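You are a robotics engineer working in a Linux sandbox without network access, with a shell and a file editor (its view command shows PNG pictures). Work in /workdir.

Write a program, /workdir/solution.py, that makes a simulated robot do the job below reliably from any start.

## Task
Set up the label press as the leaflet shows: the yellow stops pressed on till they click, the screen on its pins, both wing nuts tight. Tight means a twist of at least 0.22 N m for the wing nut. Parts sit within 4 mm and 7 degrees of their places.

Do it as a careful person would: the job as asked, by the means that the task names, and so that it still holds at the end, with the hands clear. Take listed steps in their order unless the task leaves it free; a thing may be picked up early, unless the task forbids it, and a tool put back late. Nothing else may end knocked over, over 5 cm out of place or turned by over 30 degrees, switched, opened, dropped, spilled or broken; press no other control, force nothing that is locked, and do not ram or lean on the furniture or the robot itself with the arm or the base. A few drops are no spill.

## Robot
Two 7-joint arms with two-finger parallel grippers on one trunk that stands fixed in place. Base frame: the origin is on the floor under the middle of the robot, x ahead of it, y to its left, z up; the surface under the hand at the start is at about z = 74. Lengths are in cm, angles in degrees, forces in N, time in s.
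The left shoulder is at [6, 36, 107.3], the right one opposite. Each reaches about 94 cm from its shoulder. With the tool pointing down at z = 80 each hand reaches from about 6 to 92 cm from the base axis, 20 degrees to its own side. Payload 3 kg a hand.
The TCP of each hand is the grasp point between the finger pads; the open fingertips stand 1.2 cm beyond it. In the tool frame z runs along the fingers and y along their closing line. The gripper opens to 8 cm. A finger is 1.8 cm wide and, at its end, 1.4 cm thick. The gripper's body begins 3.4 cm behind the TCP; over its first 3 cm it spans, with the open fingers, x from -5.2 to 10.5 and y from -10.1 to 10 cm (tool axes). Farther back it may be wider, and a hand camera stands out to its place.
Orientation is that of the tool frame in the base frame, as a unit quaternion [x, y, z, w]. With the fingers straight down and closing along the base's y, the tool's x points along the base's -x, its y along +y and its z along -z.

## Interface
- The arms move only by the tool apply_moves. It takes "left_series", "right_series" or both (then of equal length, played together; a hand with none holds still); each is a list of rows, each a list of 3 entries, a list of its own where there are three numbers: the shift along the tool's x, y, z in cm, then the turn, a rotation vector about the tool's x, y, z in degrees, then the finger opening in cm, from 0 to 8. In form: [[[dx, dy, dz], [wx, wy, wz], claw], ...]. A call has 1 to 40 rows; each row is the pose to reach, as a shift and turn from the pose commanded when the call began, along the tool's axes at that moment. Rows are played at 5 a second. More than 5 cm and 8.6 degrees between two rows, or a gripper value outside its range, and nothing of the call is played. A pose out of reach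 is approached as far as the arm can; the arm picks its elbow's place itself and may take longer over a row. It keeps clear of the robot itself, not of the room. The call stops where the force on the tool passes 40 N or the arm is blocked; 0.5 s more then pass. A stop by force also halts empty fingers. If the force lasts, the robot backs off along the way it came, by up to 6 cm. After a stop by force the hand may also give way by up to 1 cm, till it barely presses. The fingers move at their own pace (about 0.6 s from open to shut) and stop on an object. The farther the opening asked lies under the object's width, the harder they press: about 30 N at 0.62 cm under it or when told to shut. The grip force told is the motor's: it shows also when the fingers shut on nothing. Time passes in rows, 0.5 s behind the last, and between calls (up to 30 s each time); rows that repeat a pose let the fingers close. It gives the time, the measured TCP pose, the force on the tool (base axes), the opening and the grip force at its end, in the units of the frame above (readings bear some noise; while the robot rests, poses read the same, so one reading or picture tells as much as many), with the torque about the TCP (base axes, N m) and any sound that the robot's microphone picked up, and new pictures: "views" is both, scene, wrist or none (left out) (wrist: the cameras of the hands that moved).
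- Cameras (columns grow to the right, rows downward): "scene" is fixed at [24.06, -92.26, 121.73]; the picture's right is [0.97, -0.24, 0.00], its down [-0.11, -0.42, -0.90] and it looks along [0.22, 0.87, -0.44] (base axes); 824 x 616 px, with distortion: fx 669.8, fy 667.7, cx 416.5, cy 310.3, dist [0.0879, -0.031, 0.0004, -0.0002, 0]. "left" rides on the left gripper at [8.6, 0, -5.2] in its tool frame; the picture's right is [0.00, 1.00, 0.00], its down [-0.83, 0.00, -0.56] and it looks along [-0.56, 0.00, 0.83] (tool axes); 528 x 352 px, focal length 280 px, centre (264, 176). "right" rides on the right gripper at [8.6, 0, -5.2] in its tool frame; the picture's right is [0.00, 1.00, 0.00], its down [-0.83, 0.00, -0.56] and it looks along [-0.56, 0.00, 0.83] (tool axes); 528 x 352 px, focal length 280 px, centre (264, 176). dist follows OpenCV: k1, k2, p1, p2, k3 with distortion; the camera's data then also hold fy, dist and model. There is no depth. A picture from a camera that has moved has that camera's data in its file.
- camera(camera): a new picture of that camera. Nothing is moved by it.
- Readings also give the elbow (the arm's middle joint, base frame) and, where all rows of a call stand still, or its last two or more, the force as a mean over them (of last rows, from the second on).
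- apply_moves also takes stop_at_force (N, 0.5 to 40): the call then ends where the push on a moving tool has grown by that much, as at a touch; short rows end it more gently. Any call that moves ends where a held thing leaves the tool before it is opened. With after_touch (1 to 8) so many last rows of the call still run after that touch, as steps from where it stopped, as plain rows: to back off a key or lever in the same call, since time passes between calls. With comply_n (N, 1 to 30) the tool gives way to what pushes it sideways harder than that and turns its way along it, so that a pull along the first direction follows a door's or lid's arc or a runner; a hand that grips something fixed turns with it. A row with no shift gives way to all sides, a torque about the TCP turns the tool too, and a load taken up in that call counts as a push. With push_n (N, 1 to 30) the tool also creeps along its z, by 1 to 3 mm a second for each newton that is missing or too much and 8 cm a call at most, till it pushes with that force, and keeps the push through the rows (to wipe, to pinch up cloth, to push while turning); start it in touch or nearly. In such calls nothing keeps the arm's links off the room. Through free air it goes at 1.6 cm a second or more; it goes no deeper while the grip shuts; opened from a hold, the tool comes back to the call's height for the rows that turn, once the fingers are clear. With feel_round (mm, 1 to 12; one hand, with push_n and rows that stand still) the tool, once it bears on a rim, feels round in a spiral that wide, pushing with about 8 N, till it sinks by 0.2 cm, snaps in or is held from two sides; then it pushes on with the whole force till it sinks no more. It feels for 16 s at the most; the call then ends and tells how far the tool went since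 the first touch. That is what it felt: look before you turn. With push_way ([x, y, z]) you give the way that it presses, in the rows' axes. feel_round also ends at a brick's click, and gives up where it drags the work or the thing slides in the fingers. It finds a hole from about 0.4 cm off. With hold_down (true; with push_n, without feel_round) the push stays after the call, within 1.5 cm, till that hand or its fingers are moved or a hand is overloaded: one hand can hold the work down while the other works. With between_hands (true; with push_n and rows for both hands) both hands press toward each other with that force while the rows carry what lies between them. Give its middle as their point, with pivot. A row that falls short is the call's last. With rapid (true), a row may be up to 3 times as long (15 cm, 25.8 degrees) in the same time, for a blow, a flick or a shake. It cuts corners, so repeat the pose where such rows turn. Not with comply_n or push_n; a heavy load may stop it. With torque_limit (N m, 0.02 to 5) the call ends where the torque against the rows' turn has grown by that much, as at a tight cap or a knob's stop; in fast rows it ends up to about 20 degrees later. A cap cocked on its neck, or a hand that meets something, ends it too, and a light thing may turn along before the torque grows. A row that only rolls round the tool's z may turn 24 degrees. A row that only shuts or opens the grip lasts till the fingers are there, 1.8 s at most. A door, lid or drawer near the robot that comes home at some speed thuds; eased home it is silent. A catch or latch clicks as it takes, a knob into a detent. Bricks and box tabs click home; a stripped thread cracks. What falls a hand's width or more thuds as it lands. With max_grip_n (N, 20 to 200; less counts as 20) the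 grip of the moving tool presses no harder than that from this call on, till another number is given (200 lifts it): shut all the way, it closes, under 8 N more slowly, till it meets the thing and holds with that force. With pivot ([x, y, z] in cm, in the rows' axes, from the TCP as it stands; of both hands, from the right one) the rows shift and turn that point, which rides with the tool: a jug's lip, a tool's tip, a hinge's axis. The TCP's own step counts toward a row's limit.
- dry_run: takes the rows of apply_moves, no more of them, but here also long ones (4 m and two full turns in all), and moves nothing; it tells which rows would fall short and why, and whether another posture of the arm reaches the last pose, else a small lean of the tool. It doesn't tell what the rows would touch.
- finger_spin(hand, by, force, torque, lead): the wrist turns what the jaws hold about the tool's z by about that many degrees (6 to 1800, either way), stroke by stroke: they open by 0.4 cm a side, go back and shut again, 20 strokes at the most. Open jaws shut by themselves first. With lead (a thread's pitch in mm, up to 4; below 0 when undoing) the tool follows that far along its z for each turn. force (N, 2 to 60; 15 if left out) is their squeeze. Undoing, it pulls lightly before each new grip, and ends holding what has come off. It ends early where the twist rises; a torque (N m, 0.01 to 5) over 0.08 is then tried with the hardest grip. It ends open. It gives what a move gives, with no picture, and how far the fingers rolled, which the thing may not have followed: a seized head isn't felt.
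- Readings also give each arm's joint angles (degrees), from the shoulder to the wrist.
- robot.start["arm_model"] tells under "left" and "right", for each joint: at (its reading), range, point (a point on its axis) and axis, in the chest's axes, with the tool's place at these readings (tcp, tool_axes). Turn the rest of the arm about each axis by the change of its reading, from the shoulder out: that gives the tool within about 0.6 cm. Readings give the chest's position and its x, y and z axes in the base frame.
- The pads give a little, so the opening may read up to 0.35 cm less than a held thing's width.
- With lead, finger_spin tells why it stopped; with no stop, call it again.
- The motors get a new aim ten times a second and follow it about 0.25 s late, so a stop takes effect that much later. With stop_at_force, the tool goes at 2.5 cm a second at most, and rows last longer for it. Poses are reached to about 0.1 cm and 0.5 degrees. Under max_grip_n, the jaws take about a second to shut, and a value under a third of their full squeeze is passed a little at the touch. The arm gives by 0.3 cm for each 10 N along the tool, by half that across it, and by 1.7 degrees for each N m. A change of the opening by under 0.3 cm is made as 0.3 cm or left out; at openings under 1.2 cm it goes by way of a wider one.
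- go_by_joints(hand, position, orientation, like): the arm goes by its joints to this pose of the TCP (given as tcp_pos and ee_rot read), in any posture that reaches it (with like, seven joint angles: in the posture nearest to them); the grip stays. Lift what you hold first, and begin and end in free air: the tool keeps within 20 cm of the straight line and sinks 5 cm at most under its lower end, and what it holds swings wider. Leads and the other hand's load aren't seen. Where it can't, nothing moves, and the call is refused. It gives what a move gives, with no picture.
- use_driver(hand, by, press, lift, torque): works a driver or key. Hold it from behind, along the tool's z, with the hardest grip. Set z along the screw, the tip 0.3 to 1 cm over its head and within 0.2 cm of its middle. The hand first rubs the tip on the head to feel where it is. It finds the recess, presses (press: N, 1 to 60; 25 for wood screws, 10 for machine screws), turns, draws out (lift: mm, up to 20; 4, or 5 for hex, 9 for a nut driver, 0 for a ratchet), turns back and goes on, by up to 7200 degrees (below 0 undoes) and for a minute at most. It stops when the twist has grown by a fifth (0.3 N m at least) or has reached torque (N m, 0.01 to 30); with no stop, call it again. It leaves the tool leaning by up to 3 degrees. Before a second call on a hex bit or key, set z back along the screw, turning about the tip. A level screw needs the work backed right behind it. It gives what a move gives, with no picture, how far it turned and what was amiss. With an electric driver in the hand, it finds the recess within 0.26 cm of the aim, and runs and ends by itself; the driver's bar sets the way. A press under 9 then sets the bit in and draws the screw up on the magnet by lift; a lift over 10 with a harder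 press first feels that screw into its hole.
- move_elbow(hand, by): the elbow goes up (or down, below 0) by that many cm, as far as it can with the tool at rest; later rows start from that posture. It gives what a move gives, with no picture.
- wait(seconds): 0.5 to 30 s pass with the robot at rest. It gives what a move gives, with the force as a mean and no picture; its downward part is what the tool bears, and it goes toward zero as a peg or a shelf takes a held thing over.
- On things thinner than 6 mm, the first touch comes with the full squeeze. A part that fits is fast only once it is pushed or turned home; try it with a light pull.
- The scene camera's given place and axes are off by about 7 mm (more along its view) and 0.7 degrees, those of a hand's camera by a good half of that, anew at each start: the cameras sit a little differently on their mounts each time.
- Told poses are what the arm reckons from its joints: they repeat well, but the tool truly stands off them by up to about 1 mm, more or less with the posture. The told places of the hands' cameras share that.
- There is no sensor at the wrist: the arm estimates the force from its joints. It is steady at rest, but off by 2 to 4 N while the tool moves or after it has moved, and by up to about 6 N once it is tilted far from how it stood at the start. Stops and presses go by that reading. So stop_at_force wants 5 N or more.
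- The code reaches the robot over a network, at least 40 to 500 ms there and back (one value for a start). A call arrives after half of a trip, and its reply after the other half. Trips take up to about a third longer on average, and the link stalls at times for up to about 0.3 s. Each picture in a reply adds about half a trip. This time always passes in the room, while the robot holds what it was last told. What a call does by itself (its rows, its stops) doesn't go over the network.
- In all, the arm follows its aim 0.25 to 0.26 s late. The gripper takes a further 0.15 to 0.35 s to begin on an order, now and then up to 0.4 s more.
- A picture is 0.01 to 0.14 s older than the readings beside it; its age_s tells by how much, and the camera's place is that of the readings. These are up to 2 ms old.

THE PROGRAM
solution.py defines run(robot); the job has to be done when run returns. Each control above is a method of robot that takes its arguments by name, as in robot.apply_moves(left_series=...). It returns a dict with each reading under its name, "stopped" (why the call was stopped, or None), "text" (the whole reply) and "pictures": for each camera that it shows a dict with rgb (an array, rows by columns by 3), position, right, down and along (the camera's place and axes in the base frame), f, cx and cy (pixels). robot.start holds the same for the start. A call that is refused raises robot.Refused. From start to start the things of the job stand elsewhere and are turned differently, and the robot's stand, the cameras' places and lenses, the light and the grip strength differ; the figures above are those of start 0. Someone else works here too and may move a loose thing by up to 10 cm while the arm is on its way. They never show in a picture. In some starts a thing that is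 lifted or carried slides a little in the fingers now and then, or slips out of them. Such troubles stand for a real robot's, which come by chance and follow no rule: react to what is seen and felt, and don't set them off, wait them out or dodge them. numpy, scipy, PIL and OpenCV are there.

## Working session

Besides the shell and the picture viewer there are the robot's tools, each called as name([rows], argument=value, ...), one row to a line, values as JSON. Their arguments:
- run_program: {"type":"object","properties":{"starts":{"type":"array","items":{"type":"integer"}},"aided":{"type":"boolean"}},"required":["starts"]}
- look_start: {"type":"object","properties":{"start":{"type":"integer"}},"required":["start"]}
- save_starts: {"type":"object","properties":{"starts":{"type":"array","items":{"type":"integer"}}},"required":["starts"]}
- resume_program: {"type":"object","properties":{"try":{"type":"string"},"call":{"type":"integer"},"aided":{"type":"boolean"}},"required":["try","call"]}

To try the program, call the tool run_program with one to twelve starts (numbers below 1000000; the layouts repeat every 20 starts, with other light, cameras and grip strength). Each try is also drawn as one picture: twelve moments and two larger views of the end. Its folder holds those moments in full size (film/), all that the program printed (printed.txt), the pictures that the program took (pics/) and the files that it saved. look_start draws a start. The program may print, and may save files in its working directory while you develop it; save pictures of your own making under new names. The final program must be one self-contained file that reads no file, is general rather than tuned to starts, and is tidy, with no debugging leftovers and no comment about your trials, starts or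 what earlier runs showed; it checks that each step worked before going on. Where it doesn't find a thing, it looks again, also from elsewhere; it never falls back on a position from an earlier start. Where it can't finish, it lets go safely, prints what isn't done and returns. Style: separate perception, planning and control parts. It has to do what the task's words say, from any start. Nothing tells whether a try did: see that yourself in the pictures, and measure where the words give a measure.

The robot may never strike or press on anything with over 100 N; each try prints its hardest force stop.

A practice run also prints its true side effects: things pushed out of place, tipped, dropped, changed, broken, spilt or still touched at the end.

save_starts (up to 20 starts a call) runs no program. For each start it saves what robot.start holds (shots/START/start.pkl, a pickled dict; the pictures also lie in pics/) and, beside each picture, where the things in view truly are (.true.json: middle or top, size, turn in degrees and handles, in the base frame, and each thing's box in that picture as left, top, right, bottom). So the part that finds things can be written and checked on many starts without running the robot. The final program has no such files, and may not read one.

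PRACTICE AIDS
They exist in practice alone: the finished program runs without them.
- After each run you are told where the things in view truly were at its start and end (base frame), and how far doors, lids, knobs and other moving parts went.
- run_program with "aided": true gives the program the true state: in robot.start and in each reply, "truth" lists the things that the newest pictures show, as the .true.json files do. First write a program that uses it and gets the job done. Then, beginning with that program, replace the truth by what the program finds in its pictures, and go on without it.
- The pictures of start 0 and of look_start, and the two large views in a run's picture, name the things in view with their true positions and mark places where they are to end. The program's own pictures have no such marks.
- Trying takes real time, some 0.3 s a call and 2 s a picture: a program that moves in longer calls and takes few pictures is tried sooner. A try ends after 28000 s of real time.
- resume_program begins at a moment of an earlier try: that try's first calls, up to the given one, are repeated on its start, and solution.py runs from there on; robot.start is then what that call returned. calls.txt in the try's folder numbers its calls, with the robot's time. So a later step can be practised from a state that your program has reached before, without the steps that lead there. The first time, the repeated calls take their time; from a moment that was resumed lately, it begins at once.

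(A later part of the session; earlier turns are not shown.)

```bash
cd /workdir && wc -l src/*.py dev/*.py && cat src/00_head.py src/10_geometry.py src/20_kit.py
```

```text
    16 src/00_head.py
   184 src/10_geometry.py
    82 src/20_kit.py
   179 src/22_kinds.py
    23 src/24_seats.py
   196 src/30_perception.py
    98 src/32_detection.py
    92 src/33_things.py
    40 src/34_calibration.py
   120 src/35_scene.py
    24 src/36_in_hand.py
   104 src/40_planning.py
   276 src/42_planner.py
    36 src/44_routes.py
   152 src/50_control.py
   157 src/52_job.py
   295 src/54_fitter.py
    18 src/58_run.py
     6 dev/build.py
     3 dev/ed.py
    63 dev/edge0.py
    35 dev/explore_lib.py
    43 dev/fit_press.py
    29 dev/fit_press2.py
    18 dev/handeye.py
   102 dev/harness.py
    65 dev/load.py
    14 dev/mont.py
    29 dev/offplan.py
    12 dev/prep.py
    10 dev/st.py
    36 dev/tri.py
    16 dev/x_feel.py
    10 dev/x_hand.py
    22 dev/x_joint.py
    27 dev/x_nut.py
     9 dev/x_reach.py
    16 dev/x_run.py
    31 dev/x_survey.py
  2688 total
"""Sets up the label press as its leaflet shows.

Lengths are in cm, angles in degrees, forces in N. Poses are 4 x 4 matrices.
The file has five parts: geometry, the kit's dimensions, perception, planning and control.
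"""
import itertools
from contextlib import contextmanager, suppress
from dataclasses import dataclass, field, replace
from functools import cached_property, lru_cache

import cv2
import numpy as np
from scipy import ndimage
from scipy.optimize import least_squares
from scipy.spatial.transform import Rotation


# ======================================================================================
# Geometry
# ======================================================================================

AHEAD, ACROSS, UP = np.eye(3)


def shift(x=0.0, y=0.0, z=0.0):
    pose = np.eye(4)
    pose[:3, 3] = x, y, z
    return pose


def turn(x=0.0, y=0.0, z=0.0):
    """The pose that turns by this rotation vector."""
    pose = np.eye(4)
    pose[:3, :3] = cv2.Rodrigues(np.radians([float(x), float(y), float(z)]))[0]
    return pose


def flat_pose(x, y, z, yaw=0.0):
    return shift(x, y, z) @ turn(z=yaw)


def inverse(pose):
    result = np.eye(4)
    result[:3, :3] = pose[:3, :3].T
    result[:3, 3] = -pose[:3, :3].T @ pose[:3, 3]
    return result


def carry(pose, points):
    return np.asarray(points, float) @ pose[:3, :3].T + pose[:3, 3]


def rotation_vector(pose):
    return Rotation.from_matrix(pose[:3, :3]).as_rotvec(degrees=True)


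def heading(vector):
    return np.degrees(np.arctan2(vector[1], vector[0]))


def wrap(angle, period=360.0):
    return (angle + period / 2) % period - period / 2


def unit(vector):
    return vector / np.linalg.norm(vector, axis=-1, keepdims=True)


def circle(radius, count):
    angles = np.linspace(0, 2 * np.pi, count, endpoint=False)
    return radius * np.c_[np.cos(angles), np.sin(angles)]


def spread(start, end, spacing):
    """Even steps from start to end, none longer than the spacing."""
    return np.linspace(start, end, max(1, int(np.ceil(np.linalg.norm(np.subtract(end, start)) / spacing))) + 1)


def line_samples(start, end, spacing):
    """Points along a line, clear of its ends, with their directions."""
    count = int(np.clip(np.linalg.norm(end - start) / spacing + 0.37, 3, 24))
    steps = (np.arange(count)[:, None] + 0.75) / (count + 0.5)
    return np.c_[start + steps * (end - start), np.tile(unit(end - start), (count, 1))]


def ring_samples(x, y, z, radius, spacing):
    """Points round a level circle, with their directions."""
    way = circle(1.0, int(np.clip(2 * np.pi * radius / spacing + 0.37, 12, 48)))
    level = np.zeros(len(way))
    return np.c_[way * radius + (x, y), level + z, -way[:, 1], way[:, 0], level]


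class Prism:
    """A convex, anticlockwise polygon drawn out along the z axis of its own frame."""

    def __init__(self, polygon, low, high, frame=np.eye(4)):
        self.polygon, self.low, self.high, self.frame = np.array(polygon, float), low, high, frame
        sides = unit(np.roll(self.polygon, -1, axis=0) - self.polygon)
        outward = np.c_[sides[:, 1], -sides[:, 0]]
        normals = np.vstack([np.c_[outward, np.zeros(len(sides))], UP, -UP])
        offsets = np.r_[(outward * self.polygon).sum(1), high, -low]
        self.normals = normals @ frame[:3, :3].T
        self.offsets = offsets + self.normals @ frame[:3, 3]
        self.corners = carry(frame, [(x, y, z) for z in (low, high) for x, y in self.polygon])

    def distance(self, points):
        """Signed distance, never more than the true one."""
        return (points @ self.normals.T - self.offsets).max(-1)

    def hides(self, points, eye):
        """Which points lie behind or inside the prism for this eye."""
        depth = points @ self.normals.T - self.offsets + 0.015
        rate = (eye - points) @ self.normals.T
        crossing = -depth / np.where(np.abs(rate) < 1e-9, 1e-9, rate)
        enters = np.where(rate < 0, crossing, 0).max(1)
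        leaves = np.where(rate >= 0, crossing, 1).min(1)
        return np.maximum(enters, 0) < leaves

    def outline(self, eye, spacing):
        count = len(self.polygon)
        bottom, top = self.corners[:count], self.corners[count:]
        pairs = [*zip(bottom, np.roll(bottom, -1, axis=0)), *zip(top, np.roll(top, -1, axis=0))]
        if count == 4:
            pairs += zip(bottom, top)
        return np.vstack([line_samples(a, b, spacing) for a, b in pairs])

    def skin(self, spacing):
        """Points all over the surface."""
        ring = np.vstack([spread(a, b, spacing)[:-1] for a, b in zip(self.polygon, np.roll(self.polygon, -1, axis=0))])
        grid = np.array(list(itertools.product(*map(spread, ring.min(0), ring.max(0), [spacing] * 2))))
        sides = carry(self.frame, [(x, y, z) for z in spread(self.low, self.high, spacing) for x, y in ring])
        ends = carry(self.frame, [(x, y, z) for z in (self.low, self.high) for x, y in grid])
        return np.vstack([sides, ends[self.distance(ends) < 1e-6]])


class Cylinder(Prism):
    """Upright, with its lower and upper rims bevelled."""

    def __init__(self, x, y, radius, low, high, bevels=(0.0, 0.0)):
        super().__init__(circle(radius, 16) + (x, y), low, high)
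        self.centre, self.radius = np.array([x, y]), radius
        self.wall = low + bevels[0], high - bevels[1]
        self.rings = [(z, radius) for z in self.wall]
        sides, offsets = self.normals[:16], self.offsets[:16]
        for bevel, end, way in zip(bevels, (low, high), (-1, 1)):
            if bevel:
                self.rings.append((end, radius - bevel))
                self.normals = np.vstack([self.normals, (sides + way * UP) / np.sqrt(2)])
                self.offsets = np.r_[self.offsets, (offsets + way * end - bevel) / np.sqrt(2)]

    def outline(self, eye, spacing):
        parts = [ring_samples(*self.centre, z, radius, spacing) for z, radius in self.rings]
        away = eye[:2] - self.centre
        aside = np.arccos(min(1.0, self.radius / (np.linalg.norm(away) + 1e-9)))
        for angle in np.arctan2(away[1], away[0]) + np.array([aside, -aside]):
            foot = self.centre + self.radius * np.array([np.cos(angle), np.sin(angle)])
            parts.append(line_samples(np.r_[foot, self.wall[0]], np.r_[foot, self.wall[1]], spacing))
        return np.vstack(parts)


def rectangle(xs, ys):
    (x0, x1), (y0, y1) = sorted(xs), sorted(ys)
    return np.array([(x0, y0), (x1, y0), (x1, y1), (x0, y1)], float)


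def box(xs, ys, zs):
    return Prism(rectangle(xs, ys), *zs)


class Shape:
    """Solids, and the rims (x, y, z, radius) of their holes."""

    def __init__(self, solids, rims=(), spacing=0.3):
        self.solids, self.rims, self.spacing = list(solids), list(rims), spacing
        self.corners = np.vstack([solid.corners for solid in self.solids])
        self.middle = (self.corners.min(0) + self.corners.max(0)) / 2
        self.radius = np.linalg.norm(self.corners - self.middle, axis=1).max()

    def outline(self, eye):
        """Points on the edges, each with its direction."""
        return np.vstack([solid.outline(eye, self.spacing) for solid in self.solids]
                         + [ring_samples(*rim, self.spacing / 2) for rim in self.rims])

    def hides(self, points, eye):
        rays = points - eye
        nearest = np.clip(rays @ (self.middle - eye) / (rays ** 2).sum(1), 0, 1)[:, None] * rays + eye
        hidden = np.linalg.norm(nearest - self.middle, axis=1) < self.radius
        if hidden.any():
            hidden[hidden] = np.any([solid.hides(points[hidden], eye) for solid in self.solids], axis=0)
        return hidden

    def distance(self, points):
        return np.min([solid.distance(points) for solid in self.solids], axis=0)

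    def skin(self, spacing):
        return np.vstack([solid.skin(spacing) for solid in self.solids])

    def bottom(self, pose):
        return carry(pose, self.corners)[:, 2].min()


# ======================================================================================
# The hand and the kit
# ======================================================================================

TABLE = 74.0
DOWN = turn(y=180)
MOUNT = shift(8.62, 0, -5.25) @ turn(y=-34.3) @ turn(z=90)
SIDEWAYS = turn(x=90)
FINGERTIP = 1.2


def fingers(opening, margin=0.0):
    """Both fingers in the tool frame."""
    solids = []
    for frame in (turn(z=90) @ SIDEWAYS, turn(z=-90) @ SIDEWAYS):
        inner = opening / 2 - margin
        outer = opening / 2 + 1.4 + margin
        tip = [(inner, -0.8), (outer, -0.8), (outer, FINGERTIP + margin), (inner, FINGERTIP + margin)]
        shank = [(inner + 0.9, -4.2), (outer + 1.25, -4.2), (outer + 0.05, -0.6), (inner + 0.3, -0.6)]
        solids += [Prism(tip, -0.9 - margin, 0.9 + margin, frame), Prism(shank, -1.05 - margin, 1.05 + margin, frame)]
    return Shape(solids)


HAND = Shape([box((-2.0, 2.0), (-10.2, 10.2), (-12.5, -3.45)), box((-5.2, -2.0), (-1.6, 1.6), (-8.3, -4.55)),
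              Prism([(7.5, -6.35), (9.3, -8.4), (11.2, -7.0), (9.7, -4.95)], -1.35, 1.35, SIDEWAYS),
              Prism([(2.0, -10.5), (8.5, -7.8), (8.1, -6.8), (2.0, -9.3)], -0.6, 0.6, SIDEWAYS)])
WRIST = Shape([Cylinder(0, 0, 3.4, -11.2, -9), Cylinder(0, 0, 4.7, -30, -11.2), box((-2, 2), (-10, 10), (-16, -12.5))])


# The press's frame lies on the table under the platen's middle; x points to the hinge.
BOARD_TOP, LEDGE_TOP, RAIL_TOP, TAIL_TOP = 1.5, 3.8, 5.8, 4.6
PIN_TOP, LEDGE_PIN_TOP, STUD_TOP, POST_TOP, RING_TOP, SLOT_TOP = 2.6, 5.0, 7.3, 8.0, 2.7, 4.0
STOP_PINS = [(3.0, 3.7), (-3.0, 3.7), (-5.3, 0.0)]
PLATEN_PINS = [(2.5, 0.0), (-2.5, 0.0)]
REST_PINS = [(-8.0, 5.0), (-8.0, -5.0)]
LEDGE_PINS = [(8.0, 3.5), (8.0, -3.5)]
STUDS = [(10.0, 5.0), (10.0, -5.0)]
POST, RING, SLOT = (16.6, 0.0), (-1.0, 12.0), (-1.0, -12.5)
CHAMFER = 0.14

PRESS = Shape(
    [box((-10.46, 14.76), (-15.4, 15.4), (0, BOARD_TOP)),
     box((9.07, 13.97), (-8.19, 8.19), (3.3, RAIL_TOP - 0.06)),
     box((7.0, 9.07), (-8.19, 8.19), (3.33, LEDGE_TOP - 0.03)),
     box((13.97, 18.95), (-2.37, 2.37), (4.1, TAIL_TOP)),
     box((-6.37, 4.37), (-14.08, -10.92), (BOARD_TOP, SLOT_TOP - 0.06)),
     box((-5.6, 3.6), (-12.93, -12.07), (BOARD_TOP, SLOT_TOP - 0.06)),
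     Cylinder(*RING, 2.93, BOARD_TOP, RING_TOP - 0.05),
     Cylinder(*POST, 0.39, TAIL_TOP, POST_TOP - CHAMFER)]
    + [box((12.0, 14.54), (8.56 * side, 9.85 * side), (BOARD_TOP, 5.46)) for side in (1, -1)]
    + [Cylinder(*pin, 0.33, BOARD_TOP, PIN_TOP - CHAMFER) for pin in STOP_PINS + PLATEN_PINS + REST_PINS]
    + [Cylinder(*pin, 0.28, LEDGE_TOP, LEDGE_PIN_TOP - CHAMFER) for pin in LEDGE_PINS]
    + [Cylinder(*stud, 0.29, RAIL_TOP, STUD_TOP - CHAMFER) for stud in STUDS],
    [(*RING, RING_TOP - 0.05, 2.58)] + [(x, y, BOARD_TOP, 0.4) for x in (-9.3, 13.6) for y in (-14.32, 14.32)],
    spacing=0.8)


# A part's frame lies under its middle as it stands when fitted.
STOP = Shape([Cylinder(0, 0, 0.68, 0, 2.17, (0, 0.11))], [(0, 0, 0, 0.36)], 0.2)
PLATEN = Shape([box((-4.5, 4.5), (-2.9, 2.9), (0, 2))], [(*pin, 2, 0.4) for pin in PLATEN_PINS], 0.5)
REST = Shape([Cylinder(0, 0, 1.09, 0, 2.3, (0.12, 0.16))], [(0, 0, 2.3, 0.43)])
SCREEN = Shape([box((7 * side, 9 * side), (-7.5, 7.5), (0, 2)) for side in (1, -1)]
               + [box((-7, 7), (5.5 * side, 7.5 * side), (0, 2)) for side in (1, -1)]
               + [box((-7, 7), (-5.5, 5.5), (0, 0.05))], [(*pin, 2, 0.38) for pin in LEDGE_PINS], 0.7)
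BAR = Shape([box((-2.4, 2.4), (-7, 7), (0, 0.6))], [(0, y, 0.6, 0.38) for _, y in STUDS], 0.5)
WASHER = Shape([Cylinder(0, 0, 1.09, 0, 0.22)], [(0, 0, 0.22, 0.38)], 0.2)
WING = [(0.7, 0.32), (1.2, 0.38), (1.97, 1.15), (1.92, 1.9), (1.6, 2.1), (1.25, 1.98), (0.7, 1.15)]
NUT = Shape([Cylinder(0, 0, 0.75, 0, 1.18)] + [Prism(WING, -0.18, 0.18, turn(z=yaw) @ SIDEWAYS) for yaw in (90, -90)],
            [(0, 0, z, 0.32) for z in (0, 1.18)], 0.2)
WEIGHT = Shape([Cylinder(0, 0, 2.2, 0, 1.2)], [(0, 0, 1.2, 0.5)])
POT = Shape([Cylinder(0, 0, 2.5, 0, 4.7), Cylinder(0, 0, 2.6, 4.7, 5.65)])
SQUEEGEE = Shape([box((-4.5, 4.5), (-0.9, 0.9), (2.4, 6.05)), box((-4.5, 4.5), (-0.35, 0.35), (0, 2.4))], spacing=0.5)

# Things that are only in the way.
TRAY_TOP = 1.2
TRAY = Shape([box((-12.8, 12.8), (-2.4, 2.4), (0, 0.25))]
             + [box((-13, 13), (1.12 * side, 1.88 * side), (0.25, TRAY_TOP)) for side in (1, -1)], spacing=0.7)
BLOCK = Shape([box((-5.4, 5.4), (-2.8, 2.8), (0, 0.3)), box((-5.4, 5.4), (-1.6, 1.6), (0.3, 3.05)),
               box((-4.6, 4.6), (-0.43, 0.43), (0.3, 3.05))], spacing=0.5)
LEAFLET = Shape([Prism([(0, 0), (0.4, 0), (14.4, 26.3), (14.0, 26.5)], -21, 21, SIDEWAYS), box((0.4, 19.3), (-21, 21), (0, 0.1))],
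                spacing=1.5)
```

```bash
cd /workdir && cat src/22_kinds.py src/24_seats.py
```

```text
# ---- How each kind of thing looks, rests and can be held ----

@dataclass
class Patch:
    """A level face of one colour, at some height over the thing's support. A halo round it lacks that colour."""
    colour: str
    height: float
    polygon: np.ndarray
    halo: float = 0.0


@dataclass
class Stance:
    """A way of resting: the thing's pose over a spot on its support, its look from above, and the span of headings to try."""
    pose: np.ndarray
    patches: list
    span: float
    steady: bool = True


@dataclass
class Grip:
    """The tool's pose in the thing's frame, and the width between the fingers."""
    pose: np.ndarray
    width: float
    cost: float = 0.0
    rough: bool = False


@dataclass(eq=False)
class Kind:
    """Twins are the turns about its axis that leave a thing the same. Only its holes tell it from its reverse.

    Rock is how far it can roll to either side where it lies. Let go at a lean within its tipping, it falls onto its base.
    """
    name: str
    shape: Shape
    colour: str
    stances: list
    twins: int = 1
    grips: list = field(default_factory=list)
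    count: int = 1
    supports: tuple = (0.0,)
    reverse: np.ndarray = None
    rock: float = 0.0
    tipping: float = 5.0

    def __post_init__(self):
        self.turns = np.array([turn(z=360 * step / self.twins) for step in range(self.twins)])
        outline, grips = self.shape.outline(np.zeros(3))[:, :3], []
        for grip in self.grips:
            known = any(np.abs(self.turns @ other.pose - grip.pose).max((1, 2)).min() < 1e-3 for other in grips)
            if not known and HAND.distance(carry(inverse(grip.pose), outline)).min() > 0.3:
                grips.append(grip)
        self.grips = grips

    def spin(self, pose):
        """How far the heading of a thing at this pose may be mistaken; 0 if it has none."""
        return 0.0 if self.twins > 2 and abs(pose[2, 2]) > 0.9 else min(12.0, 30 / self.shape.radius)

    def rolls(self, pose):
        """The poses to which a thing at this one may roll, the level one first."""
        roll = wrap(heading(pose[2]), 180)
        if not self.rock or abs(pose[2, 2]) > 0.2 or abs(roll) > 1.5 * self.rock:
            return [pose]
        return [pose @ turn(z=roll + angle) for angle in (0, self.rock, -self.rock)]


def slab(length, width):
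    return rectangle((-length / 2, length / 2), (-width / 2, width / 2))


def upright(patches, span, steady=True):
    return Stance(np.eye(4), patches, span, steady)


def tipped(shape, rotation, patches, span, steady=True):
    corners = carry(rotation, shape.corners)
    middle = (corners.min(0) + corners.max(0)) / 2
    return Stance(shift(-middle[0], -middle[1], -corners[:, 2].min()) @ rotation, patches, span, steady)


def grip_along(point, width, axis, back, cost):
    """The fingers close along the axis at this point; the hand lies toward back."""
    pose = shift(*point)
    pose[:3, :3] = np.c_[np.cross(axis, -back), axis, -back]
    return Grip(pose, width, cost)


def straight(points, width, axis=ACROSS, back=UP, cost=0.0):
    return [grip_along(point, width, side * axis, back, cost) for point in points for side in (1, -1)]


def leaning(grips):
    """These grips, and each with the hand leaning either way for places that are hard to reach."""
    tip = shift(z=FINGERTIP)
    return grips + [Grip(grip.pose @ shift(z=-0.3) @ tip @ turn(y=angle) @ inverse(tip), grip.width, grip.cost + 8)
                    for grip in grips for angle in (20, -20)]


def slanted(shape, point, width, axis, ups):
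    """Grips that serve two stances, a quarter turn apart, with the hand leaning either way."""
    grips = []
    for (first, second), (angle, heights) in itertools.product(itertools.permutations(ups), [(52, (1.58, 1.8)), (58, (1.8, 1.62))]):
        lifts = [max(0, height - ((point - shape.corners) @ up).max()) * up for up, height in zip((first, second), heights)]
        back = np.cos(np.radians(angle)) * first + np.sin(np.radians(angle)) * second
        side = np.sign(np.cross(axis, -back) @ first)
        grips.append(grip_along(point + sum(lifts), width, side * axis, back, 3.0))
    return grips


def barrel_grips(shape, width, length, height, ends):
    """Grips on a thing that stands on one of its ends or lies on its side."""
    middle, lying = shape.middle, max(0, FINGERTIP + 0.12 - np.abs(shape.corners[:, 0]).max())
    grips = leaning(straight([(lying, 0, height)], width, back=AHEAD) + straight([(lying, 0, length / 2)], length, UP, AHEAD, 3))
    grips += straight([(lying, 0, height + 0.7 * end) for end in ends], width, back=AHEAD, cost=6)
    grips += straight([(lying, aside, length / 2) for aside in (0.45, -0.45)], length, UP, AHEAD, 8)
    for end in ends:
        grips += leaning(straight([middle + 0.85 * end * UP], width, back=end * UP))
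        grips += straight([middle + 1.5 * end * UP], width, back=end * UP, cost=5)
    return grips


LYING, ON_WINGS, UPSIDE_DOWN = turn(y=90), turn(y=122), turn(y=180)
NUT_OUTLINE = np.array([(-1.05, 0.75), (-0.7, 1.15), (0.1, 1.95), (0.9, 1.9), (1.0, 1.3), (0.1, 0.7)])
NUT_OUTLINE = np.vstack([NUT_OUTLINE, NUT_OUTLINE[::-1] * (1, -1)])
STOP_END = [Patch("yellow", height, circle(0.62, 16), 0.9) for height in (0.3, 2.0)]
SCREEN_FRAME = np.vstack([slab(18, 15), slab(18, 15)[:1], slab(14, 11)[:1], slab(14, 11)[::-1]])

STOPS = Kind("yellow stop", STOP, "yellow",
             [upright(STOP_END, 0), tipped(STOP, LYING, [Patch("yellow", 0.75, slab(2.15, 1.25), 0.9)], 180),
              tipped(STOP, UPSIDE_DOWN, STOP_END, 0, steady=False)],
             24, barrel_grips(STOP, 1.35, 2.17, 1.08, (1, -1)) + slanted(STOP, 1.08 * UP, 1.35, ACROSS, [AHEAD, UP])
             + slanted(STOP, 1.08 * UP, 1.35, ACROSS, [AHEAD, -UP]), 3, reverse=shift(z=2.17) @ UPSIDE_DOWN)
PLATENS = Kind("platen", PLATEN, "pale", [upright([Patch("pale", 2, slab(9, 5.8), 2), Patch("other", 0, slab(9, 5.8), 2)], 180)],
               2, leaning(straight([(0, 0, 1.9)], 5.8) + straight([(2.5, 0, 1.9), (-2.5, 0, 1.9)], 5.8, cost=6)))
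RESTS = Kind("rubber rest", REST, "dark",
             [upright([Patch("dark", height, circle(1.08, 16), 1.2) for height in (0.1, 2.27)], 0),
              tipped(REST, LYING, [Patch("dark", 1.2, slab(2.3, 2.1), 1.2)], 180)],
             24, barrel_grips(REST, 2.18, 2.27, 1.13, (1,)) + slanted(REST, 1.13 * UP, 2.18, ACROSS, [AHEAD, UP]), 2)
SCREENS = Kind("screen", SCREEN, "other", [upright([Patch("green", 0, slab(12, 9), 2), Patch("wood", 2, SCREEN_FRAME, 2)], 180)],
               1, straight([(0, 6.5, 1.9), (0, -6.5, 1.9)], 2.0) + straight([(-8, 0, 1.9), (8, 0, 1.9)], 2.0, AHEAD, cost=12),
               reverse=turn(z=180))
BARS = Kind("clamp bar", BAR, "pale", [upright([Patch("pale", 0.6, slab(4.8, 14), 2)], 180)],
            2, [grip for aside in (0, 2.5, -2.5, 5, -5) for grip in straight([(0, aside, FINGERTIP + 0.12)], 4.8, AHEAD, cost=2 * abs(aside))],
            supports=(TRAY_TOP, 0.0))
WASHERS = Kind("washer", WASHER, "pale", [upright([Patch("pale", 0.22, circle(1.08, 16), 0.9)], 0)],
               4, straight([(0, 0, FINGERTIP + 0.04)], 2.18), 2, supports=(TRAY_TOP, 0.0))
NUTS = Kind("wing nut", NUT, "brass",
            [upright([Patch("brass", 1.3, slab(0.9, 3.8), 0.9)], 180), tipped(NUT, LYING, [Patch("brass", 0.85, NUT_OUTLINE, 0.8)], 360),
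             tipped(NUT, ON_WINGS, [Patch("brass", 0.8, NUT_OUTLINE, 0.8)], 360, steady=False)],
            2, barrel_grips(NUT, 3.95, 1.5, 1.5, (1,)) + straight([1.5 * UP + ON_WINGS[2, :3]], 3.95, back=ON_WINGS[2, :3], cost=4),
            2, rock=17.0, tipping=32.0)
WEIGHTS = Kind("counterweight", WEIGHT, "dark", [upright([Patch("dark", height, circle(2.2, 24), 1.5) for height in (0.1, 1.2)], 0)],
               24, leaning(straight([(0, 0, FINGERTIP + 0.2)], 4.4)), 2)
POTS = Kind("ink pot", POT, "other", [upright([Patch("red", 5.65, circle(2.6, 24), 1.5), Patch("other", 0, circle(2.4, 24))], 0)],
            24, leaning(straight([(0, 0, 5.4)], 5.2)))
SQUEEGEES = Kind(
    "squeegee", SQUEEGEE, "other",
    [upright([Patch("wood", 5.9, slab(9, 1.7), 2), Patch("wood", 3, slab(9, 1.7), 2)], 180, steady=False),
     tipped(SQUEEGEE, SIDEWAYS, [Patch("wood", 1.7, rectangle((-4.5, 4.5), (-3, 0.6)), 1.5),
                                 Patch("green", 1.2, rectangle((-4.5, 4.5), (0.7, 3)), 1.5)], 360),
     tipped(SQUEEGEE, LYING, [Patch("wood", 9, rectangle((-0.6, 3), (-0.9, 0.9)), 1.5),
                              Patch("green", 9, rectangle((-3, -0.7), (-0.35, 0.35)), 1.0)], 360)],
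    2, leaning(straight([(0, 0, 5.4)], 1.8)) + straight([(x, 0.45, 3.02) for x in (0, 2.5, -2.5)], 6.05, UP, ACROSS)
    + straight([(3.5, 0, 4.2)], 1.8, ACROSS, AHEAD)
    + slanted(SQUEEGEE, np.array([2.6, 0, 4.3]), 1.8, ACROSS, [UP, AHEAD])
    + [grip for side in (1, -1) for grip in slanted(SQUEEGEE, np.array([2.2, 0, 3.02]), 6.05, UP, [side * ACROSS, AHEAD])])

PRESSES = Kind("press", PRESS, "other", [upright([Patch("red", RAIL_TOP, rectangle((8.5, 14), (-8.2, 8.2))),
                                                  Patch("wood", BOARD_TOP, rectangle((-10.4, 6), (-15.4, 15.4)), 2)], 120)])
LEAFLETS = Kind("leaflet", LEAFLET, "other", [upright([Patch("other", 0, rectangle((0, 2), (-21, 21))),
                                                       Patch("table", 0, rectangle((-2, 0), (-21, 21)))]
                                                      + [Patch("other", 0, rectangle((0, 1.5), (15 * side, 21 * side)), 3)
                                                         for side in (1, -1)], 90)])
TRAYS = Kind("tray", TRAY, "other", [upright([Patch("other", 0.8, slab(26, 4.6), 1.5)], 180)])
BLOCKS = Kind("slotted block", BLOCK, "wood", [upright([Patch("wood", 0.3, slab(10.8, 5.6), 1.5), Patch("wood", 3, slab(10.8, 3.2))], 180)])


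# ---- Where the parts go, in the leaflet's order ----

@dataclass
class Seat:
    """A part's pose on the press. Over the last stretch of its way down it is guided by a pin or a wall."""
    kind: Kind
    pose: np.ndarray
    guided: float


BAR_TOP = RAIL_TOP + 0.6
WASHER_TOP = BAR_TOP + 0.22
SEATS = (
    [Seat(STOPS, shift(*pin, BOARD_TOP), PIN_TOP - BOARD_TOP) for pin in STOP_PINS]
    + [Seat(PLATENS, shift(0.02, -0.02, BOARD_TOP), STOP.corners[:, 2].max())]
    + [Seat(RESTS, shift(*pin, BOARD_TOP), PIN_TOP - BOARD_TOP) for pin in REST_PINS]
    + [Seat(SCREENS, shift(-0.05, 0, LEDGE_TOP), RAIL_TOP - LEDGE_TOP), Seat(BARS, shift(STUDS[0][0], 0, RAIL_TOP), STUD_TOP - RAIL_TOP)]
    + [Seat(WASHERS, shift(*stud, BAR_TOP), STUD_TOP - BAR_TOP) for stud in STUDS]
    + [Seat(NUTS, shift(*stud, WASHER_TOP), STUD_TOP - WASHER_TOP) for stud in STUDS]
    + [Seat(WEIGHTS, shift(*POST, height), POST_TOP - height) for height in (TAIL_TOP, TAIL_TOP + 1.2)]
    + [Seat(POTS, shift(*RING, BOARD_TOP), RING_TOP - BOARD_TOP), Seat(SQUEEGEES, shift(*SLOT, BOARD_TOP), SLOT_TOP - BOARD_TOP)])
```

```bash
cd /workdir && cat src/30_perception.py src/32_detection.py src/33_things.py
```

```text
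# ======================================================================================
# Perception
# ======================================================================================

class Camera:
    """What has been learnt about a hand's camera at this start."""

    def __init__(self):
        self.correction = np.eye(4)
        self.bias = np.eye(4)
        self.table_colour = None


class View:
    """A picture from a hand's camera."""

    def __init__(self, picture, camera, opening):
        self.picture, self.camera, self.opening, self.load = picture, camera, opening, []
        self.rgb = np.asarray(picture["rgb"])
        self.size = np.array(self.rgb.shape[1::-1])
        self.focal = picture["f"]
        self.centre = np.array([picture["cx"], picture["cy"]]) - 0.5
        self.told = shift(*picture["position"])
        self.told[:3, :3] = Rotation.from_matrix(np.c_[picture["right"], picture["down"], picture["along"]]).as_matrix()

    def renewed(self):
        """The same picture, for use after its camera was corrected."""
        return View(self.picture, self.camera, self.opening)

    @cached_property
    def contrast(self):
        root = np.sqrt(self.rgb.astype(np.float32) + 8)
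        return cv2.GaussianBlur(2 * root - root.mean(2, keepdims=True), (0, 0), 0.6)

    @property
    def tints(self):
        red, green, blue = np.moveaxis(np.log(cv2.GaussianBlur(self.rgb.astype(np.float32), (0, 0), 0.7) + 6), 2, 0)
        return np.dstack([red - green, blue - green, green])

    @cached_property
    def masks(self):
        return {colour: mask.astype(np.float16) for colour, mask in colour_masks(self).items()}

    @cached_property
    def rays(self):
        """The way in which each pixel looks."""
        pixels = np.dstack(np.meshgrid(*map(np.arange, self.size)))
        return (np.dstack([(pixels - self.centre) / self.focal, np.ones(pixels.shape[:2])]) @ self.pose[:3, :3].T).astype(np.float32)

    @cached_property
    def weight(self):
        """How finely each pixel shows the table: 1 from 30 cm."""
        nearness = np.maximum(-self.rays[..., 2], 0) * 30 / (self.pose[2, 3] - TABLE)
        return nearness ** 2 * (nearness > 0.4)

    @property
    def pose(self):
        return self.camera.bias @ self.told @ self.camera.correction

    @property
    def tool(self):
        return self.camera.bias @ self.told @ inverse(MOUNT)

    def project(self, points):
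        """The pixels of these points, and their depths."""
        local = carry(inverse(self.pose), points)
        return self.centre + self.focal * local[..., :2] / np.maximum(local[..., 2:], 0.1), local[..., 2]

    def shows(self, pixels, depths, border=0):
        return (depths > 2) & (pixels >= border).all(-1) & (pixels <= self.size - 1 - border).all(-1)

    def cover(self, shape, pose):
        """The pixels that a shape fills."""
        mask = np.zeros(self.rgb.shape[:2], np.uint8)
        for solid in shape.solids:
            pixels, depths = self.project(carry(pose, solid.corners))
            if depths.min() < 1 < depths.max():
                pixels, depths = self.project(carry(pose, solid.outline(solid.corners[0], 0.5)[:, :3]))
            pixels = pixels[depths > 1]
            if len(pixels) > 2:
                cv2.fillConvexPoly(mask, cv2.convexHull(np.round(pixels * 8).astype(np.int32)), 1, shift=3)
        return mask > 0

    @cached_property
    def finger_cover(self):
        return self.cover(fingers(self.opening, 0.25), self.tool)


# ---- Fitting a shape to the edges in pictures ----

class EdgeScan:
    """The picture's contrast across each visible edge point of a shape."""

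    STEP = 0.5

    def __init__(self, view, shape, pose, reach, blockers):
        eye = view.pose[:3, 3]
        own_eye = carry(inverse(pose), eye)
        outline = shape.outline(own_eye)
        points = carry(pose, outline[:, :3])
        pixels, depths = view.project(points)
        tangents = view.project(points + 0.01 * outline[:, 3:] @ pose[:3, :3].T)[0] - pixels
        keep = view.shows(pixels, depths, 4) & (np.linalg.norm(tangents, axis=1) * depths > 0.0025 * view.focal)
        load = [body for body in view.load if body[0] is not shape]
        for other, other_pose in [(shape, pose), (fingers(view.opening, 0.08), view.tool), *load, *blockers]:
            back = inverse(other_pose)
            if keep.any():
                keep[keep] = ~other.hides(carry(back, points[keep]), carry(back, eye))
        self.count = int(keep.sum())
        if not self.count:
            return
        points, pixels, depths, tangents = points[keep], pixels[keep], depths[keep], unit(tangents[keep])
        normals = np.c_[-tangents[:, 1], tangents[:, 0]]
        slope = np.c_[normals * view.focal, -(normals * (pixels - view.centre)).sum(1)] / depths[:, None]
        slope = slope @ view.pose[:3, :3].T
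        self.jacobian = np.c_[slope, np.radians(np.cross(points - pose[:3, 3], slope))]
        offsets = np.arange(-reach - 1, reach + 1.01, self.STEP)
        lanes = []
        for lane in (-1, 0, 1):
            grid = ((pixels + lane * tangents)[:, None] + offsets[:, None] * normals[:, None]).astype(np.float32)
            lanes.append(cv2.remap(view.contrast, grid[..., 0], grid[..., 1], cv2.INTER_CUBIC, None, cv2.BORDER_REPLICATE))
        profile = sum(lanes) / 3
        self.offsets = offsets[1:-1]
        self.across = np.linalg.norm(profile[:, 2:] - profile[:, :-2], axis=2)
        self.along = np.linalg.norm(lanes[2] - lanes[0], axis=2)[:, 1:-1] / 2

    def votes(self, twists):
        """How well the edges would be met after each of these small moves."""
        response = np.sqrt(np.clip((self.across - self.along - 0.15) / 2.5, 0, 1))
        response = ndimage.gaussian_filter1d(response, 1.5, axis=1)
        columns = np.round((twists @ self.jacobian.T - self.offsets[0]) / self.STEP).astype(int)
        return response[np.arange(self.count), np.clip(columns, 0, len(self.offsets) - 1)].sum(1)

    def matches(self):
        """For each point: the offset of the likeliest edge, and how clear that edge is."""
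        strength = self.across
        peaks = (strength[:, 1:-1] >= strength[:, 2:]) & (strength[:, 1:-1] > strength[:, :-2])
        merit = peaks * strength[:, 1:-1] * np.exp(-0.5 * (self.offsets[1:-1] / (0.6 * self.offsets[-2])) ** 2)
        rows, best = np.arange(self.count), merit.argmax(1) + 1
        before, peak, after = strength[rows, best - 1], strength[rows, best], strength[rows, best + 1]
        nudge = np.clip(0.5 * (before - after) / np.minimum(before - 2 * peak + after, -1e-6), -1, 1)
        clarity = np.clip((peak - 0.5 * self.along[rows, best] - 0.3) / 1.2, 0, 1) * peaks.any(1)
        return self.offsets[best] + self.STEP * nudge, clarity


def twisted(pose, twist):
    """The pose after a shift and a turn about its own origin, both along the base's axes."""
    result = turn(*twist[3:]) @ pose
    result[:3, 3] = pose[:3, 3] + twist[:3]
    return result


def freedom(x=0.0, y=0.0, z=0.0, tilt=0.0, yaw=0.0):
    """The ways in which a fit may move, each as far as is to be expected."""
    ways = np.diag([x, y, z, tilt, tilt, yaw])
    return ways[ways.any(1)]


def scan_edges(views, shape, pose, reach, blockers):
    scans = [EdgeScan(view, shape, pose, reach, blockers) for view in views]
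    return [scan for scan in scans if scan.count]


def search_pose(views, shape, pose, ways, blockers=()):
    """The best pose on a grid that spans up to three ways."""
    scans = scan_edges(views, shape, pose, 2, blockers)
    if not scans:
        return pose
    spans = np.max([np.abs(scan.jacobian @ ways.T).max(0) for scan in scans], axis=0)
    axes = [np.linspace(-1, 1, 2 * int(np.clip(span / 1.3, 1, 10)) + 1) for span in spans]
    steps = np.array(list(itertools.product(*axes)))
    scans = scan_edges(views, shape, pose, int(min(np.linalg.norm(spans), 50)) + 3, blockers)
    votes = sum(scan.votes(steps @ ways) for scan in scans) * (1 - 0.03 * (steps ** 2).sum(1))
    return twisted(pose, steps[votes.argmax()] @ ways)


def fit_pose(views, shape, pose, ways, blockers=(), reaches=(4, 3, 2, 2)):
    """The pose that puts the shape's edges on those in the pictures, and the share of them that were met."""
    total, quality = np.zeros(len(ways)), 0.0
    for reach in reaches:
        scans = scan_edges(views, shape, pose, reach, blockers)
        if sum(scan.count for scan in scans) < 8:
            return pose, 0.0
        jacobian = np.vstack([scan.jacobian for scan in scans]) @ ways.T
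        offsets, clarity = np.hstack([scan.matches() for scan in scans])
        step = np.zeros(len(ways))
        for _ in range(8):
            weights = clarity / (1 + ((offsets - jacobian @ step) / (0.3 * reach)) ** 2) ** 2
            normal = jacobian.T @ (jacobian * weights[:, None]) + np.eye(len(ways))
            step = np.linalg.solve(normal, jacobian.T @ (weights * offsets) - total)
        total += step
        pose = twisted(pose, step @ ways)
        quality = np.mean((np.abs(offsets - jacobian @ step) < 1) * np.minimum(1, 2 * clarity))
    return pose, float(quality)



# ---- Colours ----

def table_colour(views):
    """The table's colour for one camera, as the logarithms of red / green, blue / green and green."""
    pixels = np.vstack([view.tints[::4, ::4][~view.finger_cover[::4, ::4]] for view in views])
    blueness = pixels[:, 1] - pixels[:, 0]
    pixels = pixels[(blueness > 0.03) & (blueness < 0.6) & (pixels[:, 0] < 0.03) & (pixels[:, 1] > -0.02) & (pixels[:, 2] > 4)]
    return np.median(pixels, axis=0)


def ramp(values, start, end):
    return np.clip((values - start) / (end - start), 0, 1)


def colour_masks(view):
    """How surely each pixel has each of the colours that matter."""
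    red, blue, light = np.moveaxis(view.tints - view.camera.table_colour.astype(np.float32), 2, 0)
    warmth = red - blue
    table = ramp(np.abs(warmth), 0.16, 0.08) * ramp(np.abs(red + blue), 0.16, 0.08) * ramp(light, -1.1, -0.8)
    yellow = ramp(blue + 1.3 * red, -0.2, -0.36) * ramp(blue, -0.45, -0.65) * ramp(red, -0.05, 0.05)
    glare = ramp(view.rgb[..., 0].astype(np.float32), 238, 250)
    glint = np.maximum(ramp(light, 0.2, 0.35), glare) * ramp(warmth, 0.1, 0.2) * ramp(red, 0.3, 0.22)
    return {
        "table": table,
        "other": 1 - table,
        "red": ramp(red + 0.8 * blue, 0.25, 0.4) * ramp(red, 0.35, 0.5),
        "wood": ramp(blue, -0.25, -0.35) * ramp(red + 0.12 * glare, 0.15, 0.25) * ramp(red + 0.8 * blue, 0.4, 0.25) * (1 - yellow),
        "yellow": yellow,
        "brass": np.maximum(yellow, glint),
        "green": ramp(red, -0.2, -0.35) * ramp(blue, 0.1, 0.0),
        "pale": ramp(warmth, 0.06, 0.12) * ramp(warmth, 0.62, 0.5) * ramp(light, -0.7, -0.4) * ramp(red, -0.05, 0.0),
        "dark": np.maximum(ramp(light, -0.6, -0.9), ramp(red, 0.02, 0.07) * ramp(light, 0.0, -0.25))
                * ramp(warmth, 0.4, 0.27) * ramp(red, -0.2, -0.1),
    }


# ---- Finding things in a chart of the table ----

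class Chart:
    """Views laid over each other on a grid, as seen from above."""

    def __init__(self, views, low, high, cell, blockers=()):
        self.views, self.low, self.cell = views, np.array(low, float), cell
        self.weights = [view.weight * ~np.any([view.finger_cover] + [view.cover(*blocker) for blocker in blockers], axis=0)
                        for view in views]
        self.size = np.ceil((np.array(high) - low) / cell).astype(int)
        self.points = self.low + cell * np.dstack(np.meshgrid(*map(np.arange, self.size)))
        self.layers = {}
        self.allowed = np.ones(self.size[::-1], bool)

    def keep_within(self, polygon, margin):
        inside = cv2.fillConvexPoly(np.zeros(self.allowed.shape, np.uint8), np.int32((polygon - self.low) / self.cell), 1)
        self.allowed = cv2.distanceTransform(inside, cv2.DIST_L2, 3) * self.cell > margin

    def lay(self, view, image, height):
        """A picture as it falls on the level plane at this height."""
        back = inverse(view.pose)
        lens = np.array([[view.focal, 0, view.centre[0]], [0, view.focal, view.centre[1]], [0, 0, 1]])
        plane = np.c_[back[:3, :2] * self.cell, carry(back, (*self.low, height))]
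        return cv2.warpPerspective(image.astype(np.float32), lens @ plane, tuple(self.size),
                                   flags=cv2.INTER_LINEAR | cv2.WARP_INVERSE_MAP)

    def layer(self, colour, height):
        """The share of the views that show this colour at each cell, and how well the cell is seen."""
        if (colour, height) not in self.layers:
            seen = sum(self.lay(view, weight, height) for view, weight in zip(self.views, self.weights))
            shown = sum(self.lay(view, weight * view.masks[colour], height) for view, weight in zip(self.views, self.weights))
            self.layers[colour, height] = shown / (seen + 1e-3), seen
        return self.layers[colour, height]

    def stencil(self, patch, yaw):
        """A patch's inside and the halo round it."""
        corners = patch.polygon @ turn(z=yaw)[:2, :2].T / self.cell
        half = int(np.abs(corners).max() + patch.halo / self.cell) + 2
        inside = np.zeros((2 * half + 1,) * 2, np.uint8)
        cv2.fillPoly(inside, [np.round((corners + half) * 16).astype(np.int32)], 1, shift=4)
        gap = cv2.distanceTransform(1 - inside, cv2.DIST_L2, 3) * self.cell
        return inside.astype(np.float32), ((gap > 0.4 * patch.halo) & (gap <= patch.halo)).astype(np.float32)

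    def score(self, patches, support, yaw):
        total = 0.0
        for patch in patches:
            layer = self.layer(patch.colour, support + patch.height)[0]
            inside, halo = self.stencil(patch, yaw)
            total = total + cv2.filter2D(layer, -1, inside / inside.sum() - halo / max(1, halo.sum()), borderType=cv2.BORDER_CONSTANT)
        return total / len(patches)

    def find(self, patches, support, yaws, spacing, count=6, least=0.3):
        """The best places for a thing with these patches: (score, pose)."""
        scores = np.array([self.score(patches, support, yaw) for yaw in yaws])
        best, found = scores.max(0) * self.allowed, []
        while len(found) < count and best.max() > least:
            cell = np.unravel_index(best.argmax(), best.shape)
            found.append((best[cell], flat_pose(*self.points[cell], support, yaws[scores[(slice(None), *cell)].argmax()])))
            best[np.linalg.norm(self.points - self.points[cell], axis=2) < spacing] = 0
        return found


@dataclass(eq=False)
class Thing:
    kind: Kind
    pose: np.ndarray
    quality: float = 0.0
    certainty: float = 0.0
    seat: Seat = None

    @property
    def body(self):
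        return self.kind.shape, self.pose

    @property
    def middle(self):
        return carry(self.pose, self.kind.shape.middle)

    @property
    def level(self):
        return self.kind.rolls(self.pose)[0]


def come_to_rest(kind, pose, support):
    """The pose that a thing takes when it is let go at this one."""
    ups = [twin[:3, :3] @ stance.pose[2, :3] for stance in kind.stances for twin in kind.turns]
    up = pose[:3, :3] @ max(ups, key=lambda up: pose[2, :3] @ up)
    pose = twisted(pose, np.r_[0, 0, 0, np.degrees(np.cross(up, UP))])
    return shift(z=support - kind.shape.bottom(pose)) @ pose


def views_of(views, point, count):
    """The views that show this point most finely."""
    ranked = []
    for view in views:
        pixel, depth = view.project(point)
        if view.shows(pixel, depth, 8) and not view.finger_cover[int(pixel[1]), int(pixel[0])]:
            ranked.append((np.linalg.norm(point - view.pose[:3, 3]), view))
    return [view for _, view in sorted(ranked, key=lambda entry: entry[0])[:count]]


def colour_share(views, kind, pose, blockers):
    """How much of the thing's outline is filled with its colour."""
    shown = total = 0.0
    for view in views:
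        inside = view.cover(kind.shape, pose) & ~view.finger_cover
        for shape, place in blockers:
            if inside.any() and shape.hides(carry(inverse(place) @ pose, [kind.shape.middle]), carry(inverse(place), view.pose[:3, 3]))[0]:
                inside &= ~view.cover(shape, place)
        shown, total = shown + view.masks[kind.colour][inside].sum(dtype=float), total + inside.sum()
    return shown / max(total, 1)


def settle(views, kind, pose, blockers, slack=0.4):
    """A thing that rests on something level, fitted to the views."""
    spin, options = kind.spin(pose), []
    for guess in kind.rolls(pose):
        guess = search_pose(views, kind.shape, guess, freedom(slack, slack, yaw=spin), blockers)
        pose, quality = fit_pose(views, kind.shape, guess, freedom(0.3, 0.3, yaw=spin), blockers, (3, 2, 2))
        options.append(Thing(kind, pose, quality * min(1.0, 1.25 * colour_share(views, kind, pose, blockers))))
    return max(options, key=lambda option: option.quality)


def settle_askew(views, thing, blockers):
    """The thing as it leans on something, if the views show that much better than its lying flat."""
    shape, options = thing.kind.shape, []
    for lean in circle(12.0, 8):
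        pose = shift(*thing.middle) @ turn(*lean) @ shift(*-thing.middle) @ thing.pose
        pose = settle(views, thing.kind, shift(z=shape.bottom(thing.pose) - shape.bottom(pose)) @ pose, blockers, 1.0).pose
        pose = fit_pose(views, shape, pose, freedom(0.4, 0.4, 0.4, 5, 5), blockers, (7, 5, 4, 3, 2, 2))[0]
        options.append(settle(views, thing.kind, pose, blockers))
    best = max(options, key=lambda option: option.quality)
    rests = abs(shape.bottom(best.pose) - shape.bottom(thing.pose)) < 0.4
    return best if rests and best.quality > max(0.5, thing.quality + 0.1) else thing


def find_things(chart, kind, supports, blockers, count):
    """What the chart offers of this kind, the likeliest first."""
    found = []
    for stance, support in itertools.product(kind.stances, supports):
        yaws = np.arange(-stance.span / 2, stance.span / 2, min(20, 60 // kind.shape.radius)) if stance.span else [0]
        for score, place in chart.find(stance.patches, support, yaws, 0.9 * kind.shape.radius, count + 2):
            thing = settle(views_of(chart.views, place[:3, 3] + UP, 4), kind, place @ stance.pose, blockers, chart.cell + 0.15)
            thing.quality *= np.sqrt(min(1.0, 1.25 * score))
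            found.append(thing)
    best = []
    for thing in sorted(found, key=lambda thing: -thing.quality):
        if all(np.linalg.norm(thing.middle - other.middle) > 0.9 * kind.shape.radius for other in best):
            best.append(thing)
    doubtful = 0.0 if not kind.grips else 0.65 if kind.shape.radius > 4 else 0.3
    return [settle_askew(views_of(chart.views, thing.middle, 4), thing, blockers) if thing.quality < doubtful else thing
            for thing in best[:count]] + best[count:]
```

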